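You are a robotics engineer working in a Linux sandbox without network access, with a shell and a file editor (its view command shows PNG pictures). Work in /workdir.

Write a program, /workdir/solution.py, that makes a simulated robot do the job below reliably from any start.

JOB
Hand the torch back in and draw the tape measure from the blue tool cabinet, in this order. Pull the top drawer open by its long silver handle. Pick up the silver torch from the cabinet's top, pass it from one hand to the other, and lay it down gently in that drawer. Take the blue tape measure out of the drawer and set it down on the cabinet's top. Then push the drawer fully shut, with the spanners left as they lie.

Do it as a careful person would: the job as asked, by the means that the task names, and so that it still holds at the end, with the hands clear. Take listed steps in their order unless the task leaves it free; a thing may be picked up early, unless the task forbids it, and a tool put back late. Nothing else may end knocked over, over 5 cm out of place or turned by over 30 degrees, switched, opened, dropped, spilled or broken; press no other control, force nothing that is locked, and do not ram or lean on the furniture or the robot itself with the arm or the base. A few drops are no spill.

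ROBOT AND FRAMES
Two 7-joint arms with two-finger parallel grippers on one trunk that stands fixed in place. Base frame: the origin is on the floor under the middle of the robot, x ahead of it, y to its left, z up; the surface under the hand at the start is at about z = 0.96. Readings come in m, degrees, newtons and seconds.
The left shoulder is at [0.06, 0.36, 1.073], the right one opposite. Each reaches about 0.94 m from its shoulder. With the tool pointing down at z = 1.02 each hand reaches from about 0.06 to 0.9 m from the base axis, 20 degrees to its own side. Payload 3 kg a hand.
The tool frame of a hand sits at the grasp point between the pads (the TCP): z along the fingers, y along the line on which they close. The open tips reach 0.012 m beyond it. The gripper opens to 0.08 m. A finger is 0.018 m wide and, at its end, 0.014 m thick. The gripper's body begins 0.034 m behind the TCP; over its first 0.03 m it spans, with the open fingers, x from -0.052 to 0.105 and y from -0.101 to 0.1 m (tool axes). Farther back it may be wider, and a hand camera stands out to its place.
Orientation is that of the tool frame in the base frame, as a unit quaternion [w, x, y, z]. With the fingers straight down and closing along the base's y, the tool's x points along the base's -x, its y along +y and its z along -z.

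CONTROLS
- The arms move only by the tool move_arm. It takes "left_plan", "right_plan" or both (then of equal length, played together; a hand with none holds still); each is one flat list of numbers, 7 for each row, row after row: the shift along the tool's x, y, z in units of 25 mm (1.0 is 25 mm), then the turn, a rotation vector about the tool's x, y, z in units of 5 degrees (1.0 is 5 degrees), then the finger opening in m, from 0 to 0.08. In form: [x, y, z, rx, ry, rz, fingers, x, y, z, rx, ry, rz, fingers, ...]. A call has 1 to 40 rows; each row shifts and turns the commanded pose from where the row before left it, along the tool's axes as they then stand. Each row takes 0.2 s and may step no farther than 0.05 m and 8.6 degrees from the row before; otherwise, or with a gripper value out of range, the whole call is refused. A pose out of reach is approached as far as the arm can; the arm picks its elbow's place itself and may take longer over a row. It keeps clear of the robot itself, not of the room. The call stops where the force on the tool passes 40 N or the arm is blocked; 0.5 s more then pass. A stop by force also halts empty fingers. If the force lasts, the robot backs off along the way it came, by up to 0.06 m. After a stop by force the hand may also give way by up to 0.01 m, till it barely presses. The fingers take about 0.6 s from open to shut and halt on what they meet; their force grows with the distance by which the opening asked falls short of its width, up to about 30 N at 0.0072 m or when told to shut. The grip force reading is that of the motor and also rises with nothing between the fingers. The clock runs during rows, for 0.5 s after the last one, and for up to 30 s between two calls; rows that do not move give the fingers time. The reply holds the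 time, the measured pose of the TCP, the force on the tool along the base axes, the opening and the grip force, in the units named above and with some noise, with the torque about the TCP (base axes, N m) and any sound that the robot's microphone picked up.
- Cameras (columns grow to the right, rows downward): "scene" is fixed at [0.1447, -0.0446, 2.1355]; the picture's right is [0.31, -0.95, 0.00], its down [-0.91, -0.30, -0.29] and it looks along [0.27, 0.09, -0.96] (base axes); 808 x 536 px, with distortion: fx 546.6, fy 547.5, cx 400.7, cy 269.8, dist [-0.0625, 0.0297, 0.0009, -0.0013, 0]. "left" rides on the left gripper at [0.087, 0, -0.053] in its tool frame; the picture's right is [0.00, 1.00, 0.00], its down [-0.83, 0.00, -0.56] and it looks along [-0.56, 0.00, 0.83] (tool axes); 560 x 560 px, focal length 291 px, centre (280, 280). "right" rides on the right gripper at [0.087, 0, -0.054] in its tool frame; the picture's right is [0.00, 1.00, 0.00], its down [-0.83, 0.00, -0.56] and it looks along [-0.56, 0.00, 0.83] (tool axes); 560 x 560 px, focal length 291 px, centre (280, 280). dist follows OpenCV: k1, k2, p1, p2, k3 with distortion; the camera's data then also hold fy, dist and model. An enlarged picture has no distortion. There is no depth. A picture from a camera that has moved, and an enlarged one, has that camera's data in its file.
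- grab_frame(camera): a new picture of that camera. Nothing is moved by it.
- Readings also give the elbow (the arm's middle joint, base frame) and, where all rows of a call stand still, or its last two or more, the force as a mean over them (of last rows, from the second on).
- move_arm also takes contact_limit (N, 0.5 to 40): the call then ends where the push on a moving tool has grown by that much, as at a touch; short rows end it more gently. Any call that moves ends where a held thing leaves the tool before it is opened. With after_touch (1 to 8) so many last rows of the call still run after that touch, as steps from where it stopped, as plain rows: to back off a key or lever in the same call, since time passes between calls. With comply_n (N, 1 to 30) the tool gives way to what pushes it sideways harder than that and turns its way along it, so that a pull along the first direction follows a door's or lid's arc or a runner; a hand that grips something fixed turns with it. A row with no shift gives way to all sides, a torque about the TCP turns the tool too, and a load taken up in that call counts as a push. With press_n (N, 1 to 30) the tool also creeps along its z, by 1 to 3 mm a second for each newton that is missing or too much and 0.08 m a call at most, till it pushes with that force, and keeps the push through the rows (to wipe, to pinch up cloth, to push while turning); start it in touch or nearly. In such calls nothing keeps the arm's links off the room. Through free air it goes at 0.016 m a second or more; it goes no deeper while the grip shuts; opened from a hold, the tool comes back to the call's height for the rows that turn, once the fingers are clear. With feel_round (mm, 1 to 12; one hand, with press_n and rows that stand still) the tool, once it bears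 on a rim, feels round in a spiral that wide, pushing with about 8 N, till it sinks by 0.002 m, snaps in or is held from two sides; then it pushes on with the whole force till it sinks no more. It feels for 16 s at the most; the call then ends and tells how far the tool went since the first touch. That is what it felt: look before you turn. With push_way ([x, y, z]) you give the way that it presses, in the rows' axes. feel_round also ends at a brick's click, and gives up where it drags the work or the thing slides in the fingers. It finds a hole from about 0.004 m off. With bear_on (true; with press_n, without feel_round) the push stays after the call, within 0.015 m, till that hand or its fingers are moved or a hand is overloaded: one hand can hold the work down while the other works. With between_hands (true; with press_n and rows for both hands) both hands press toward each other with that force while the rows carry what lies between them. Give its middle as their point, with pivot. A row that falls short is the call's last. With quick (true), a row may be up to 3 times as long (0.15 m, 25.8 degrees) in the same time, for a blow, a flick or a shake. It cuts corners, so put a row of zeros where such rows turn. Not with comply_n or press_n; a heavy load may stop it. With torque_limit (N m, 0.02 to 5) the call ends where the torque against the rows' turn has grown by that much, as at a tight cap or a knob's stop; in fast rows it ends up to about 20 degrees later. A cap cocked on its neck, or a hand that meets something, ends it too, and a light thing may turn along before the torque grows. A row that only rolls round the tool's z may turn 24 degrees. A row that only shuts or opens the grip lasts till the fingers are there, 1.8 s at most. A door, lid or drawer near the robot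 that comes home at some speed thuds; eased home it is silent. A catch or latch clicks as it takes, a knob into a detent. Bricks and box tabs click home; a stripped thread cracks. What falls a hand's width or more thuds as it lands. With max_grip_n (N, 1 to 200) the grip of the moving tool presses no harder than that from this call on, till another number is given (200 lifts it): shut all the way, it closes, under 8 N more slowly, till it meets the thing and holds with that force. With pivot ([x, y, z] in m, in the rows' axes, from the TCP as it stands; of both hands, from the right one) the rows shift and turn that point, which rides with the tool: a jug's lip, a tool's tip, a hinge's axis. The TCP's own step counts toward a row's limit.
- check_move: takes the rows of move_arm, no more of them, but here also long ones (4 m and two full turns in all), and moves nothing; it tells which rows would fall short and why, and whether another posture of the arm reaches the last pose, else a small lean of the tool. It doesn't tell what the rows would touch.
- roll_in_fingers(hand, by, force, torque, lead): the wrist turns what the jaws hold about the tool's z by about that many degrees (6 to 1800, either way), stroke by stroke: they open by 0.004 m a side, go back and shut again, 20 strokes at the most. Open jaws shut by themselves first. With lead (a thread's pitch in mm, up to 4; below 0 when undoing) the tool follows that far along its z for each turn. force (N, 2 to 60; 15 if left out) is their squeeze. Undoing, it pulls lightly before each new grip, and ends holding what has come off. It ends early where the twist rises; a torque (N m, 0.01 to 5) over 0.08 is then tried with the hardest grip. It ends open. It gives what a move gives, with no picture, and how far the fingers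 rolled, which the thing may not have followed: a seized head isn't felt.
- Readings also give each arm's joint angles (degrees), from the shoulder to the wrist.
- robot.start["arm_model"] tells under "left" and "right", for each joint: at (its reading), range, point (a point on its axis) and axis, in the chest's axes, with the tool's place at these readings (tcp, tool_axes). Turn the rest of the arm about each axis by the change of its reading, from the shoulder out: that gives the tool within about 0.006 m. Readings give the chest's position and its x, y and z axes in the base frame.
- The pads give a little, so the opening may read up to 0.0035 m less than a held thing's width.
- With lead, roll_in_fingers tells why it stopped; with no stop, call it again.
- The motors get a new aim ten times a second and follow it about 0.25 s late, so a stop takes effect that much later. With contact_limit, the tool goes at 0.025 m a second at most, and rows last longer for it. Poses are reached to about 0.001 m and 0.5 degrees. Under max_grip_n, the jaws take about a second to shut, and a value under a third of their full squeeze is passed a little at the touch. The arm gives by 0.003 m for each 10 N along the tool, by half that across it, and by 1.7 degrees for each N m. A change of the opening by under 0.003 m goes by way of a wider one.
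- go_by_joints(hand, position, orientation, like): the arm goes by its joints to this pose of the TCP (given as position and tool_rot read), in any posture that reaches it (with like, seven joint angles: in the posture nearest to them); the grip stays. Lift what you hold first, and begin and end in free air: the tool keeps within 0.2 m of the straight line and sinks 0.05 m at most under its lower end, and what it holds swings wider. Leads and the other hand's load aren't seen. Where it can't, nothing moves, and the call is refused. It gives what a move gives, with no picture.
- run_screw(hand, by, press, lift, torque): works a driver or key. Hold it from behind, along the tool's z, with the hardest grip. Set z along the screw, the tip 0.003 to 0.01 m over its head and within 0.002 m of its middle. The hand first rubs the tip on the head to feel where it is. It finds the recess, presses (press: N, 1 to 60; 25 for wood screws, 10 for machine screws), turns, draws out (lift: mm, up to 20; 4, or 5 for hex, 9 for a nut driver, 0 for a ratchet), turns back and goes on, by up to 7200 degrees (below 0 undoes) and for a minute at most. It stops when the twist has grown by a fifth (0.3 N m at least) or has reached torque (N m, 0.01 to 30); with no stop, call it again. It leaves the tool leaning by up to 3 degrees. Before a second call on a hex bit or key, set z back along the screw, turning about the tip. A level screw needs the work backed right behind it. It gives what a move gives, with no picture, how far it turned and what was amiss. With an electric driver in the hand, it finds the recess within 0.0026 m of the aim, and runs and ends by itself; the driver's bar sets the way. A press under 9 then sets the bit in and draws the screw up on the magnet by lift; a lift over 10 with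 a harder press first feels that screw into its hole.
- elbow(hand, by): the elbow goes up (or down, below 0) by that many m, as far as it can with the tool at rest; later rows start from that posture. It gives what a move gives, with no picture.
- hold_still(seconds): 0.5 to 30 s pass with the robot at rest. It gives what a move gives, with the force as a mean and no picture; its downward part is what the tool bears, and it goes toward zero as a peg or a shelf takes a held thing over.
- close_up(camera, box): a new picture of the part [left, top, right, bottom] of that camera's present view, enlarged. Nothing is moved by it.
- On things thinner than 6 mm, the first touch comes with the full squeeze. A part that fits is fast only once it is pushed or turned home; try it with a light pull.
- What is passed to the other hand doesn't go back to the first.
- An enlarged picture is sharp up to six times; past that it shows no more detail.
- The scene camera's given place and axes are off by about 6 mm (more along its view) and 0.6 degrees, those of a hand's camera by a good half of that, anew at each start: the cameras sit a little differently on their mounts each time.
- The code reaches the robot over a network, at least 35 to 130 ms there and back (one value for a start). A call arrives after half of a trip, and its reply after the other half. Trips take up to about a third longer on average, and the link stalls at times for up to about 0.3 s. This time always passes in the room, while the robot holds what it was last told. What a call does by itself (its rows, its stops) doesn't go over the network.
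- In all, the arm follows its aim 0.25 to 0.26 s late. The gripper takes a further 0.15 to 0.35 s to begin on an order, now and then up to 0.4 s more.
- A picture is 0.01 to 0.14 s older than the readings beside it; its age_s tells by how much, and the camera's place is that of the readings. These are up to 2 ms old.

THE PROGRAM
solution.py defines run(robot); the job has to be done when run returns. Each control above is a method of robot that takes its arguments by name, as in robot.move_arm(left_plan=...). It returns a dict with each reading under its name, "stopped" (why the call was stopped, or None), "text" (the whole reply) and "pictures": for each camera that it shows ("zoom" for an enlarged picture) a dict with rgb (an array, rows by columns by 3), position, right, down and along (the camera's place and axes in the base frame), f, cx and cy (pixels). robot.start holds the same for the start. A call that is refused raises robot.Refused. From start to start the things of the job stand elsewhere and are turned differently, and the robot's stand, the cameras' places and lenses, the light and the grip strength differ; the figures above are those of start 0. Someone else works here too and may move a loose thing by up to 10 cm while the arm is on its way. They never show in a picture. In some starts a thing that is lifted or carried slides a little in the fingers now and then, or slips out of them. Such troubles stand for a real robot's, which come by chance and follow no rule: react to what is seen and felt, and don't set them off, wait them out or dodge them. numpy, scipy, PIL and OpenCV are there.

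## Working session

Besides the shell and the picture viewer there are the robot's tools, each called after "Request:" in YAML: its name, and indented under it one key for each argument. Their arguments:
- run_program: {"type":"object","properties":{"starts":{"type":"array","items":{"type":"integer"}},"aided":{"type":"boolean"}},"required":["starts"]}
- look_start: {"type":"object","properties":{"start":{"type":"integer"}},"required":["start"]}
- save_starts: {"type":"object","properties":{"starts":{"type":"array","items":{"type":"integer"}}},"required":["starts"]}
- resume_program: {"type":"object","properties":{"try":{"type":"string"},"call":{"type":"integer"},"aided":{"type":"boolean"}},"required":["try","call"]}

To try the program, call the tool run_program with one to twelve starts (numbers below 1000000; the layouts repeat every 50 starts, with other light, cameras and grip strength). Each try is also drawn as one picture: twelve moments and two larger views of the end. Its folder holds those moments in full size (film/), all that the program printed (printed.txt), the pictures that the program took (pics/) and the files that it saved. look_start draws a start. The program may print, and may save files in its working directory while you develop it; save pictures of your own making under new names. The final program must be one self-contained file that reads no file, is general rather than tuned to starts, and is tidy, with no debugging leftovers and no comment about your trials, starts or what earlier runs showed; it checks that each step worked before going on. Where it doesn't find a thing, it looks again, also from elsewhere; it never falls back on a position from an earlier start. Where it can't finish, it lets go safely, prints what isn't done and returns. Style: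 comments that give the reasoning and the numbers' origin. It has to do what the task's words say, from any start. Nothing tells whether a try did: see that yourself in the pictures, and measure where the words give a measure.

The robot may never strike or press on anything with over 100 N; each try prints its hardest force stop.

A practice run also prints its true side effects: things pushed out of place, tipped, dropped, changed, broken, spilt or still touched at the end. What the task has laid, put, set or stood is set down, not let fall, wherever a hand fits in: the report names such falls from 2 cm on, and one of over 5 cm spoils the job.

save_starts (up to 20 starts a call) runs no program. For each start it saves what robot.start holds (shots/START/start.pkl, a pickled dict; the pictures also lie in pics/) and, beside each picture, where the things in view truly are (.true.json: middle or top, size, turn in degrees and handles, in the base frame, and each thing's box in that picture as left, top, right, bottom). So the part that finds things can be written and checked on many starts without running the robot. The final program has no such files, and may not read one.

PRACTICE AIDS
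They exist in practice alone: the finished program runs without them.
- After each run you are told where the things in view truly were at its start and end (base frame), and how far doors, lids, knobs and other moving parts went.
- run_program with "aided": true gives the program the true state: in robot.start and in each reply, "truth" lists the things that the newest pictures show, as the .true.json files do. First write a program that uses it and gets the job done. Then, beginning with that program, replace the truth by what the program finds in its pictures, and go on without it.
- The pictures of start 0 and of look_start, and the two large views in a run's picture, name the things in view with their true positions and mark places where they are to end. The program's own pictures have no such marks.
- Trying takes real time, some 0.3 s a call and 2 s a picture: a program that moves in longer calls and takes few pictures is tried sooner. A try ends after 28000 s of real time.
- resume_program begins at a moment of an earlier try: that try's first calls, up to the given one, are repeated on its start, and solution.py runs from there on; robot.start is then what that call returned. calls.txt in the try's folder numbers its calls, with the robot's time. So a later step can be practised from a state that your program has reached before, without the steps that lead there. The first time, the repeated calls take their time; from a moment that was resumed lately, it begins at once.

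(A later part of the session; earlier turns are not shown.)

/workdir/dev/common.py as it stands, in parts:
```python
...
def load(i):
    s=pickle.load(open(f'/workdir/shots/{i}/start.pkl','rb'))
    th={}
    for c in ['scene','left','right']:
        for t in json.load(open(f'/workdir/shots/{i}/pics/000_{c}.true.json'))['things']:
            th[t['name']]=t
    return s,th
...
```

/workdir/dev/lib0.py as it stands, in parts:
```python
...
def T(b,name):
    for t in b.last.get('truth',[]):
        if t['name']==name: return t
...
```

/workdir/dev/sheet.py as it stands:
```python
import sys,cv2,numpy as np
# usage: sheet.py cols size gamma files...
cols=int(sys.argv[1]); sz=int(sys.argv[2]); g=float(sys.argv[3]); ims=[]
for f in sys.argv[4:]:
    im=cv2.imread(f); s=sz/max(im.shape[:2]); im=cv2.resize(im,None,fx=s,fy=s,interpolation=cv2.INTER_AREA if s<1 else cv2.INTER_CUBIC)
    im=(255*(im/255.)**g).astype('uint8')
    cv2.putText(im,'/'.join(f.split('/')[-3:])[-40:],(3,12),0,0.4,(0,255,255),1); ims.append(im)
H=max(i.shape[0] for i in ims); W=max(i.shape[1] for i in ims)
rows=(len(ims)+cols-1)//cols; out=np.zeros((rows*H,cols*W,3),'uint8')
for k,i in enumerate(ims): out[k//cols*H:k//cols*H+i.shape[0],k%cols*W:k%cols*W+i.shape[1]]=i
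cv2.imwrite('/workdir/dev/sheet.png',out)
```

Request:
run_program:
  starts: [43]
  aided: true

```text
start 43: the program ran to its end; ended at 44 s after 28 calls; force stops 0; side effects: torch is still touched; picture: runs/013_start43/film.png
truly, at the start (base frame, m): top tool cabinet drawer middle [0.621, -0.04, 0.872], slid to 0.0 (shut 0.0, open 0.375); torch middle [0.636, 0.131, 0.982], turned -176.0 degrees; tool cabinet top top [0.72, -0.04, 0.96], turned -90.0 degrees; oil can middle [0.649, -0.23, 1.053], turned -80.0 degrees; measuring jug middle [0.85, -0.28, 1.032], turned -60.0 degrees
truly, at the end (base frame, m): top tool cabinet drawer middle [0.621, -0.04, 0.872], slid to 0.0 (shut 0.0, open 0.375); torch middle [0.492, 0.083, 1.06], turned -3.0 degrees; tool cabinet top top [0.72, -0.04, 0.96], turned -90.0 degrees; second tool cabinet drawer middle [0.621, -0.04, 0.779], slid to 0.0 (shut 0.0, open 0.375); oil can middle [0.649, -0.23, 1.053], turned -80.0 degrees; third tool cabinet drawer middle [0.621, -0.04, 0.685], slid to 0.0 (shut 0.0, open 0.375)
truly, parts that move: top tool cabinet drawer slides from 0 (shut) to 375 (open) mm: 0 at the start, 0 to 0 on the way, 0 at the end; second tool cabinet drawer slides from 0 (shut) to 375 (open) mm: 0 at the start, 0 to 0 on the way, 0 at the end; third tool cabinet drawer slides from 0 (shut) to 375 (open) mm: 0 at the start, 0 to 0 on the way, 0 at the end; fourth tool cabinet drawer slides from 0 (shut) to 375 (open) mm: 0 at the start, 0 to 0 on the way, 0 at the end
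nd 0.0 degrees)', "right joints allow a turn about the tool's z of: [110.0, -220.0]"]
[0.725, -0.2858, 1.2528]
right at [ 0.4019 -0.2999  1.2501] err [0.0019 0.0001 0.0001] F [-0.1, 0.1, 0.6] M [-0.01, 0.0, 0.03] w 0.0799 q [2.0, -37.3, 5.4, 127.1, 3.3, 90.1, 6.3] stop None
left at [0.5776 0.1275 1.103 ] err [-0.0005  0.0005  0.001 ] F [-0.4, 0.1, 0.2] M [0.04, -0.06, 0.01] w 0.08 q [14.2, 2.4, 10.1, 110.8, -0.4, 67.2, 28.4] stop None
 still [0.1, 0.3, 1.0] [-0.01, 0.0, -0.01] 0.08
left at [0.5784 0.1274 0.9829] err [0.0003 0.0004 0.0009] F [-0.2, 0.3, 0.2] M [0.03, -0.02, 0.0] w 0.08 q [14.4, 9.5, 10.0, 120.3, -2.1, 50.6, 29.5] stop None
left grip 0.0435 23.0 F [-0.7, 0.5, 0.0] M [0.04, 0.06, 0.03] [0.5782, 0.1277, 0.9828] None
left at [0.5781 0.1276 1.0624] err [-0.      0.0006  0.0004] F [0.4, 0.8, -2.6] M [-0.05, 0.1, 0.0] w 0.0436 q [14.2, 4.1, 10.2, 114.8, -0.7, 61.4, 28.6] stop None
 still [0.1, -0.3, -2.6] [0.02, 0.08, -0.02] 0.0436
{'centre': [0.637, 0.131, 1.062], 'yaw': -176.0, 'tilt': 0, 'foot_top_z': [1.039, 1.084]}
left at [0.5506 0.0797 1.0604] err [ 0.0006 -0.0003  0.0004] F [-0.9, 0.2, -2.9] M [-0.01, -0.08, -0.01] w 0.0436 q [12.2, -0.9, 8.2, 128.0, 58.4, 51.5, -197.1] stop None
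 still [0.5, -0.6, -2.1] [0.01, -0.11, 0.01] 0.0436
{'centre': [0.492, 0.08, 1.06], 'yaw': -1.0, 'tilt': 45, 'foot_top_z': [1.028, 1.092]}
right at [0.4724 0.0237 1.1168] err [0.0024 0.0003 0.0002] F [-0.3, -1.2, -0.5] M [0.0, -0.01, 0.0] w 0.0799 q [21.0, -8.9, 14.5, 130.3, 58.9, 45.2, -2.9] stop None
right at [0.471  0.0808 1.0604] err [0.001  0.0008 0.0004] F [-0.3, 0.3, -0.5] M [-0.01, 0.0, -0.01] w 0.0799 q [24.5, 1.3, 18.4, 127.1, 63.3, 35.2, -5.9] stop None
right grip 0.0284 23.0 F [-1.1, -1.0, -0.6] M [0.09, 0.08, 0.06] [0.4708, 0.0804, 1.0599] None
[1.7, 2.8, 0.2]
left grip 0.0794 0.0 F [0.1, -0.1, -0.6] M [-0.01, -0.03, -0.03] [0.5498, 0.0804, 1.0607] None
left at [0.5502 0.151  1.1315] err [0.0002 0.0003 0.0008] F [1.0, -0.1, 0.0] M [0.01, -0.02, -0.01] w 0.0794 q [7.5, -8.7, 3.0, 126.4, 51.5, 63.9, -193.8] stop None
 still [-0.3, -0.4, 0.2] [0.02, 0.08, 0.0] 0.0284
{'centre': [0.492, 0.083, 1.062], 'yaw': -3.0, 'tilt': 45, 'foot_top_z': [1.028, 1.096]}
right at [0.4709 0.0801 1.0605] err [0.0009 0.0001 0.0005] F [-0.8, 1.1, 0.3] M [-0.03, 0.09, -0.03] w 0.0284 q [30.7, 10.4, 17.2, 107.2, -3.2, 63.2, 49.4] stop None
 still [-1.0, 0.2, 0.2] [0.03, 0.08, -0.03] 0.0284
{'centre': [0.492, 0.083, 1.06], 'yaw': -3.0, 'tilt': 90, 'foot_top_z': [1.037, 1.083]}
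```

```bash
cd /workdir/runs/013_start43; head -2 printed.txt | cut -c1-500; python3 ../../dev/sheet.py 5 340 0.8 held.png recv.png give.png both.png held2.png
```

```text
right at [ 0.7501 -0.2861  1.2549] err [-0.1999  0.0139 -0.0451] F [-0.2, 0.8, 1.7] M [-0.02, -0.09, 0.02] w 0.0799 q [5.3, 42.8, 2.4, 26.7, -1.7, 110.3, 6.4] stop None
['time_s: 1.8', 'right hand out of reach, approached as far as the arm can: row 5 (row 5: the arm is stretched; short by 0.006 m and 0.0 degrees)', "right joints allow a turn about the tool's z of: [110.0, -220.0]"]
```

View /workdir/dev/sheet.png

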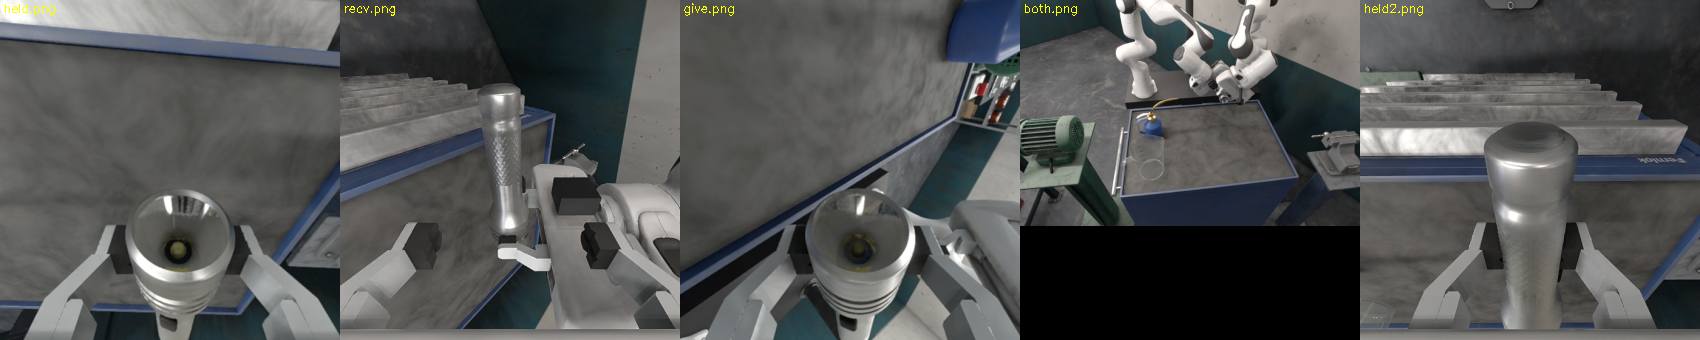

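```bash
cd /workdir; ls; ls dev runs; cat dev/lib0.py; cat dev/common.py; cat dev/sheet.py
```

```text
dev
pics
runs
shots
solution.py
start0
dev:
common.py
grid.py
lib0.py
sheet.png
sheet.py
tri.py

runs:
004_start0
005_start0
006_start0
007_start1
007_start14
007_start19
007_start6
008_start19
009_start6
010_start0
010_start30
010_start48
011_start0
011_start10
011_start11
011_start14
011_start17
011_start2
011_start23
011_start25
011_start27
011_start30
011_start48
011_start8
012_start33
013_start43
import numpy as np, cv2, pickle
from scipy.spatial.transform import Rotation as Rot
def unit(v):
    v=np.asarray(v,float); return v/np.linalg.norm(v)
def frame(z,x):
    z=unit(z); x=np.asarray(x,float); x=unit(x-z*(x@z)); return np.column_stack([x,np.cross(z,x),z])
def quat(R):
    q=Rot.from_matrix(R).as_quat(); return [float(q[3]),float(q[0]),float(q[1]),float(q[2])]
class Bot:
    def __init__(s,robot):
        s.r=robot; s.last=robot.start; s.grip={'left':0.08,'right':0.08}; s.n=0; s.cmd={h:s.pose(h) for h in ('left','right')}
    def pose(s,h):
        q=s.last[h+'_tool_rot']
        return np.array(s.last[h+'_position']),Rot.from_quat([q[1],q[2],q[3],q[0]]).as_matrix()
    def rows(s,h,way,step=0.04,turn=7):
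        p,R=s.cmd[h]; out=[]
        for w in way:
            p1=np.array(w[0],float); R1=R if w[1] is None else w[1]
            rv=Rot.from_matrix(R.T@R1).as_rotvec()
            n=int(max(1,np.ceil(np.linalg.norm(p1-p)/step),np.ceil(np.degrees(np.linalg.norm(rv))/turn)))
            d=(p1-p)/n
            for i in range(n):
                out.append(list(R.T@d/0.025)+list(np.degrees(rv/n)/5)+[s.grip[h]])
                R=R@Rot.from_rotvec(rv/n).as_matrix()
            p=p1
        s.end=(p,R)
        return out
    def go(s,h,*way,step=0.04,turn=7,**kw):
        rows=s.rows(h,way,step,turn)
        for i in range(0,len(rows),40):
            s.last=s.r.move_arm(**{h+'_plan':[float(x) for r in rows[i:i+40] for x in r]},**kw)
            if s.last['stopped']: break
        p,R=s.pose(h); s.cmd[h]=(p,R) if s.last['stopped'] else s.end
        print(h,'at',p,'err',np.round(p-np.array(way[-1][0]),4),'F',s.last[h+'_ft_force'],'M',s.last[h+'_moment'],'w',s.last[h+'_gripper_width'],'q',s.last[h+'_joint angles'],'stop',s.last['stopped'])
        return s.last
    def setgrip(s,h,w,n=3,**kw):
        s.grip[h]=w
        s.last=s.r.move_arm(**{h+'_plan':[0,0,0,0,0,0,w]*n},**kw)
        print(h,'grip',s.last[h+'_gripper_width'],s.last[h+'_grip_force'],'F',s.last[h+'_ft_force'],'M',s.last[h+'_moment'],s.last[h+'_position'],s.last['stopped'])
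    def check(s,h,*way):
        rows=s.rows(h,way,0.3,60)
        r=s.r.check_move(**{h+'_plan':[float(x) for r in rows for x in r]})
        print('check',r['text']); return r
    def snap(s,cam,name,box=None):
        r=s.r.grab_frame(camera=cam) if box is None else s.r.close_up(camera=cam,box=box)
        p=r['pictures'][cam if box is None else 'zoom']
        pickle.dump(p,open(name+'.pkl','wb')); cv2.imwrite(name+'.png',p['rgb'][...,::-1]); return p

def T(b,name):
    for t in b.last.get('truth',[]):
        if t['name']==name: return t
import io,contextlib,re
Z=np.array([0,0,1.])
def cab(b):
    t=T(b,'tool cabinet top'); top=np.array(t['top']); a=np.radians(t['yaw']+90)
    U=np.array([np.cos(a),np.sin(a),0]); V=np.array([-np.sin(a),np.cos(a),0]); O=top-0.23*U; O[2]=0
    return O,U,V
def max_open(O,U,V,r=0.07):
    for d in np.arange(0.1,0.372,0.002):
        for base in ([0.06,0.36,0],[0.06,-0.36,0]):
            q=np.array(base)-O; u=q@U+d; v=abs(q@V)
            for u0,hw in ((-0.034,0.287),(0,0.312)):
                if np.hypot(max(0,u0-u),max(0,v-hw))<r: return d-0.002
    return 0.372
def open_drawer(b,O,U,V,d):
    robot=b.r
    lat0=(np.array([0.1,-0.11,0])-O)@V
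    b.grip['right']=0.06
    for dl in (0,0.02,-0.02,0.04,-0.04,0.07,-0.07,0.1,-0.1):
        lat=np.clip(lat0+dl,-0.26,0.26); g=O-0.028*U+lat*V+0.916*Z; R=frame(U,-V)
        way=[(g-0.08*U+0.3*Z,frame(-Z,-V)),(g-0.08*U+0.15*Z,frame(U-Z,-V)),(g-0.04*U,R)]
        rows=b.rows('right',way+[(g-k*d*U,R) for k in np.linspace(0,1,8)],0.3,60)
        if 'every row' in robot.check_move(right_plan=[float(x) for r in rows for x in r])['text']: break
    print('lat',lat,dl)
    b.go('right',*way)
    b.go('right',(g,R),contact_limit=8)
    b.setgrip('right',0.0,4)
    b.go('right',(g-0.02*U,R),step=0.005)
    b.go('right',(g-d*U,R),step=0.012)
    return g,R
def shot(b,cam,name,box=None):
    r=b.r.grab_frame(camera=cam) if box is None else b.r.close_up(camera=cam,box=box)
    p=r['pictures'][cam if box is None else 'zoom']; p['truth']=r.get('truth'); p['pose']=b.pose(cam) if cam!='scene' else None
    pickle.dump(p,open(name+'.pkl','wb')); cv2.imwrite(name+'.png',p['rgb'][...,::-1]); return p
def cam_pose(c,look,down):
    look=unit(look); down=unit(np.array(down)-look*(look@np.array(down)))
    x=-0.561*look-0.828*down; z=0.828*look-0.561*down
    R=frame(z,x); return np.array(c)-R@np.array([0.087,0,-0.053]),R
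def zoom_at(b,h,P,half,name):
    p,R=b.pose(h); c=p+R@np.array([0.087,0,-0.053]); d=R.T@(np.array(P)-c)
    z=-0.561*d[0]+0.828*d[2]; u=280+291.3*d[1]/z; v=280+291.3*(-0.828*d[0]-0.561*d[2])/z; r=291.3*half/z
    return shot(b,h,name,[int(max(0,u-r)),int(max(0,v-r)),int(min(560,u+r)),int(min(560,v+r))])
import pickle,json,numpy as np
def load(i):
    s=pickle.load(open(f'/workdir/shots/{i}/start.pkl','rb'))
    th={}
    for c in ['scene','left','right']:
        for t in json.load(open(f'/workdir/shots/{i}/pics/000_{c}.true.json'))['things']:
            th[t['name']]=t
    return s,th
import cv2
def proj(c,P):
    d=np.asarray(P,float)-c['position']; z=d@c['along']; x=(d@c['right'])/z; y=(d@c['down'])/z
    if 'dist' in c:
        k1,k2,p1,p2,k3=c['dist']; r=x*x+y*y; g=1+k1*r+k2*r*r+k3*r**3
        x,y=x*g+2*p1*x*y+p2*(r+2*x*x),y*g+p1*(r+2*y*y)+2*p2*x*y
    return np.stack([c['cx']+c['f']*x,c['cy']+c.get('fy',c['f'])*y],-1)
def ortho(c,o,ex,ey,nx,ny,s):
    X,Y=np.meshgrid(np.arange(nx)*s,np.arange(ny)*s)
    P=np.array(o)+X[...,None]*np.array(ex)+Y[...,None]*np.array(ey)
    u=proj(c,P).astype('float32')-0.5
    return cv2.remap(c['rgb'],u[...,0],u[...,1],cv2.INTER_CUBIC)
def gridon(im,o0,o1,d0,d1,s,step=0.05):
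    im=np.ascontiguousarray(im); o=im.copy()
    for v in np.arange(-1,2,step):
        i=int(round((v-o0)/d0/s)); j=int(round((v-o1)/d1/s))
        if 0<=i<im.shape[1]: cv2.line(o,(i,0),(i,im.shape[0]),(0,255,0),1); cv2.putText(im,'%d'%round(v*100),(i,10),0,0.35,(255,255,0),1)
        if 0<=j<im.shape[0]: cv2.line(o,(0,j),(im.shape[1],j),(0,255,0),1); cv2.putText(im,'%d'%round(v*100),(0,j),0,0.35,(255,255,0),1)
    return cv2.addWeighted(im,0.8,o,0.2,0)
import sys,cv2,numpy as np
# usage: sheet.py cols size gamma files...
cols=int(sys.argv[1]); sz=int(sys.argv[2]); g=float(sys.argv[3]); ims=[]
for f in sys.argv[4:]:
    im=cv2.imread(f); s=sz/max(im.shape[:2]); im=cv2.resize(im,None,fx=s,fy=s,interpolation=cv2.INTER_AREA if s<1 else cv2.INTER_CUBIC)
    im=(255*(im/255.)**g).astype('uint8')
    cv2.putText(im,'/'.join(f.split('/')[-3:])[-40:],(3,12),0,0.4,(0,255,255),1); ims.append(im)
H=max(i.shape[0] for i in ims); W=max(i.shape[1] for i in ims)
rows=(len(ims)+cols-1)//cols; out=np.zeros((rows*H,cols*W,3),'uint8')
for k,i in enumerate(ims): out[k//cols*H:k//cols*H+i.shape[0],k%cols*W:k%cols*W+i.shape[1]]=i
cv2.imwrite('/workdir/dev/sheet.png',out)
```

```bash
cd /workdir; ls start0/pics shots/0 shots/0/pics runs/011_start0 runs/012_start33 runs/013_start43; cat shots/0/pics/000_scene.true.json | head -c 5000
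```

```text
runs/011_start0:
calls.txt
film
film.png
log.txt
low.pkl
low.png
pics
printed.txt
res.txt
solution.py
top.pkl
top.png

runs/012_start33:
calls.txt
corner.pkl
corner.png
film
film.png
log.txt
low.pkl
low.png
low2.pkl
low2.png
low3.pkl
low3.png
pics
printed.txt
sc.pkl
sc.png
solution.py
t0.pkl
t0.png
t1.pkl
t1.png
t2.pkl
t2.png
top.pkl
top.png
torch.pkl
torch.png

runs/013_start43:
both.pkl
both.png
calls.txt
film
film.png
give.pkl
give.png
held.pkl
held.png
held2.pkl
held2.png
pics
printed.txt
recv.pkl
recv.png
solution.py

shots/0:
pics
start.pkl

shots/0/pics:
000_left.json
000_left.png
000_left.true.json
000_right.json
000_right.png
000_right.true.json
000_scene.json
000_scene.png
000_scene.true.json

start0/pics:
000_left.json
000_left.png
000_right.json
000_right.png
000_scene.json
000_scene.png
{"time_s": 0.0, "things": [{"name": "top tool cabinet drawer", "centre": [0.571, 0.01, 0.872], "handles": [[0.408, 0.01, 0.912]], "moves": "slides", "axis": [-1.0, 0.0, 0.0], "now": 0.0, "shut_open": [0.0, 0.375], "box": [293, 258, 548, 349]}, {"name": "torch", "centre": [0.739, 0.178, 0.982], "size": [0.167, 0.044, 0.044], "yaw": -106.0, "tilt": 0, "foot_top_z": [0.96, 1.004], "handles": [[0.745, 0.2, 0.978]], "box": [358, 133, 423, 178]}, {"name": "tool cabinet top", "top": [0.67, 0.01, 0.96], "size": [0.656, 0.436], "yaw": -90.0}, {"name": "oil can", "centre": [0.57, -0.23, 1.053], "size": [0.186, 0.078, 0.186], "yaw": -80.0, "tilt": 0, "foot_top_z": [0.96, 1.146], "handles": [[0.586, -0.32, 1.02]]}, {"name": "measuring jug", "centre": [0.8, -0.23, 1.032], "size": [0.173, 0.12, 0.145], "yaw": -60.0, "tilt": 0, "foot_top_z": [0.96, 1.105], "handles": [[0.84, -0.3, 1.04]], "box": [532, 131, 613, 205]}]}
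```

View /workdir/start0/pics/000_scene.png

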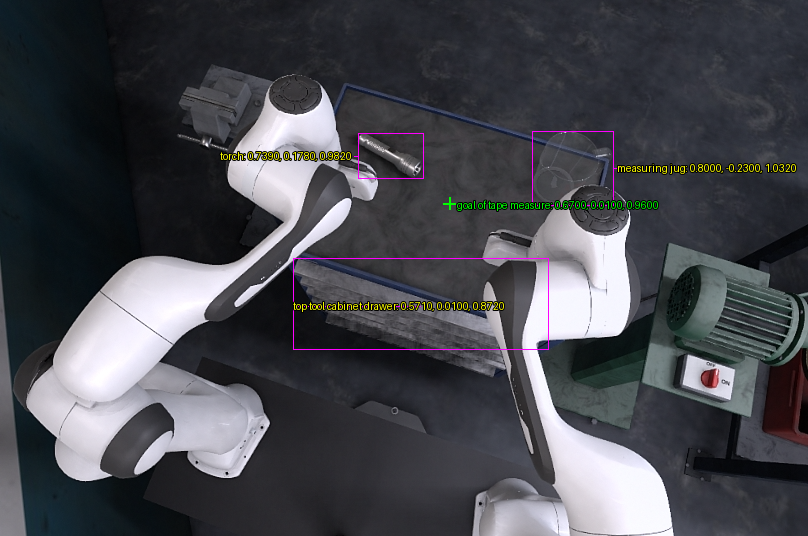

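```bash
cd /workdir; python3 dev/sheet.py 4 400 0.8 runs/011_start{0,2,8,10,11,14}/{top,low}.png
```

```text
(no output)
```

View /workdir/dev/sheet.png

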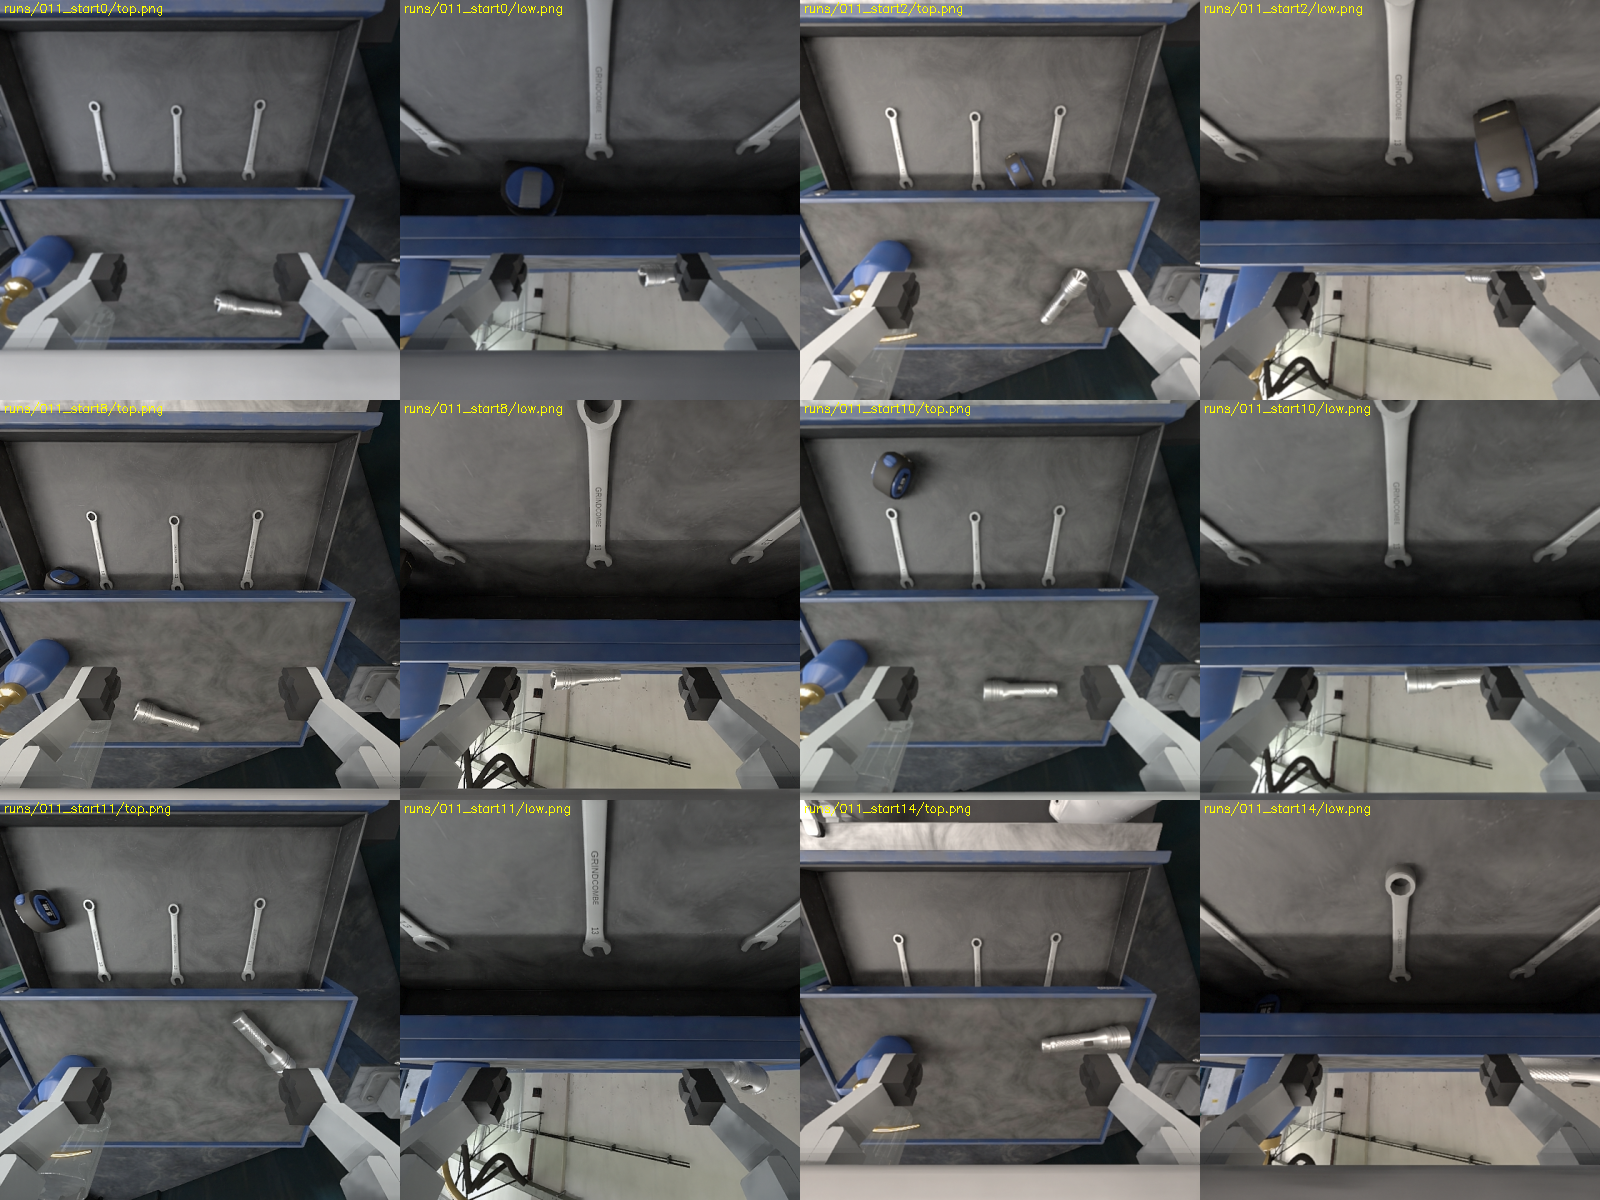

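```bash
cd /workdir; cat > /tmp/f.py <<'E'
import sys; sys.path.insert(0,'dev')
from common import *
ims=[]
for i in (0,2,5,9,13,21,34,41):
    s,th=load(i)
    c=s['pictures']['left' if i%2 else 'right']
    im=c['rgb'][330:500,40:520]
    ims.append(cv2.resize(im,None,fx=1.6,fy=1.6,interpolation=cv2.INTER_CUBIC))
    print(i,{k:(np.round(v,4) if k!='rgb' else v.shape) for k,v in c.items() if k in('f','cx','cy','age_s')}, s['left_gripper_width'])
cv2.imwrite('dev/sheet.png',np.vstack([np.hstack(ims[k:k+2]) for k in range(0,8,2)])[...,::-1])
from scipy.spatial.transform import Rotation as Rot
for i in range(6):
    s,th=load(i)
    for h in ('left','right'):
        q=s[h+'_tool_rot']; R=Rot.from_quat([q[1],q[2],q[3],q[0]]).as_matrix(); c=s['pictures'][h]
        print(i,h,np.round(R.T@(np.array(c['position'])-s[h+'_position']),4),np.round(R.T@c['along'],4),np.round(R.T@c['right'],4),c['f'])
print(s['pictures']['left'].keys())
E
python3 /tmp/f.py
```

```text
0 {'f': np.float64(291.3), 'cx': np.float64(280.0), 'cy': np.float64(280.0), 'age_s': np.float64(0.11)} 0.0799
2 {'f': np.float64(291.3), 'cx': np.float64(280.0), 'cy': np.float64(280.0), 'age_s': np.float64(0.034)} 0.0801
5 {'f': np.float64(291.3), 'cx': np.float64(280.0), 'cy': np.float64(280.0), 'age_s': np.float64(0.116)} 0.0802
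9 {'f': np.float64(291.3), 'cx': np.float64(280.0), 'cy': np.float64(280.0), 'age_s': np.float64(0.041)} 0.08
13 {'f': np.float64(291.3), 'cx': np.float64(280.0), 'cy': np.float64(280.0), 'age_s': np.float64(0.022)} 0.0798
21 {'f': np.float64(291.3), 'cx': np.float64(280.0), 'cy': np.float64(280.0), 'age_s': np.float64(0.135)} 0.0799
34 {'f': np.float64(291.3), 'cx': np.float64(280.0), 'cy': np.float64(280.0), 'age_s': np.float64(0.023)} 0.0802
41 {'f': np.float64(291.3), 'cx': np.float64(280.0), 'cy': np.float64(280.0), 'age_s': np.float64(0.035)} 0.08
0 left [ 0.0858 -0.0001 -0.0531] [-5.611e-01  4.000e-04  8.277e-01] [ 6.e-04  1.e+00 -1.e-04] 291.3
0 right [ 0.0863  0.0004 -0.0531] [-5.616e-01  4.000e-04  8.274e-01] [1.e-03 1.e+00 2.e-04] 291.3
1 left [ 0.0863  0.0011 -0.053 ] [-0.5612 -0.0026  0.8277] [-0.0022  1.      0.0017] 291.3
1 right [ 0.0864  0.0007 -0.0535] [-0.5614 -0.0025  0.8275] [-0.0019  1.      0.0017] 291.3
2 left [ 0.0875 -0.0001 -0.0532] [-5.623e-01 -4.000e-04  8.270e-01] [-3.e-04  1.e+00  3.e-04] 291.3
2 right [ 0.0872 -0.0002 -0.0535] [-0.5624 -0.0011  0.8268] [-6.e-04  1.e+00  1.e-03] 291.3
3 left [ 0.0874  0.0005 -0.0533] [-5.630e-01 -5.000e-04  8.265e-01] [-5.e-04  1.e+00  3.e-04] 291.3
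3 right [ 0.0872  0.0003 -0.053 ] [-5.629e-01 -3.000e-04  8.265e-01] [0.e+00 1.e+00 3.e-04] 291.3
4 left [ 0.0858  0.0007 -0.0534] [-0.5621 -0.0015  0.827 ] [-2.0e-04  1.0e+00  1.6e-03] 291.3
4 right [ 0.086   0.0007 -0.053 ] [-0.562  -0.0012  0.8271] [-4.0e-04  1.0e+00  1.2e-03] 291.3
5 left [ 0.0867  0.0008 -0.0527] [-5.629e-01 -6.000e-04  8.266e-01] [-0.001  1.     0.   ] 291.3
5 right [ 0.0868  0.0004 -0.0532] [-5.627e-01 -5.000e-04  8.266e-01] [-1.1e-03  1.0e+00 -2.0e-04] 291.3
dict_keys(['position', 'right', 'down', 'along', 'f', 'cx', 'cy', 'age_s', 'rgb'])
```

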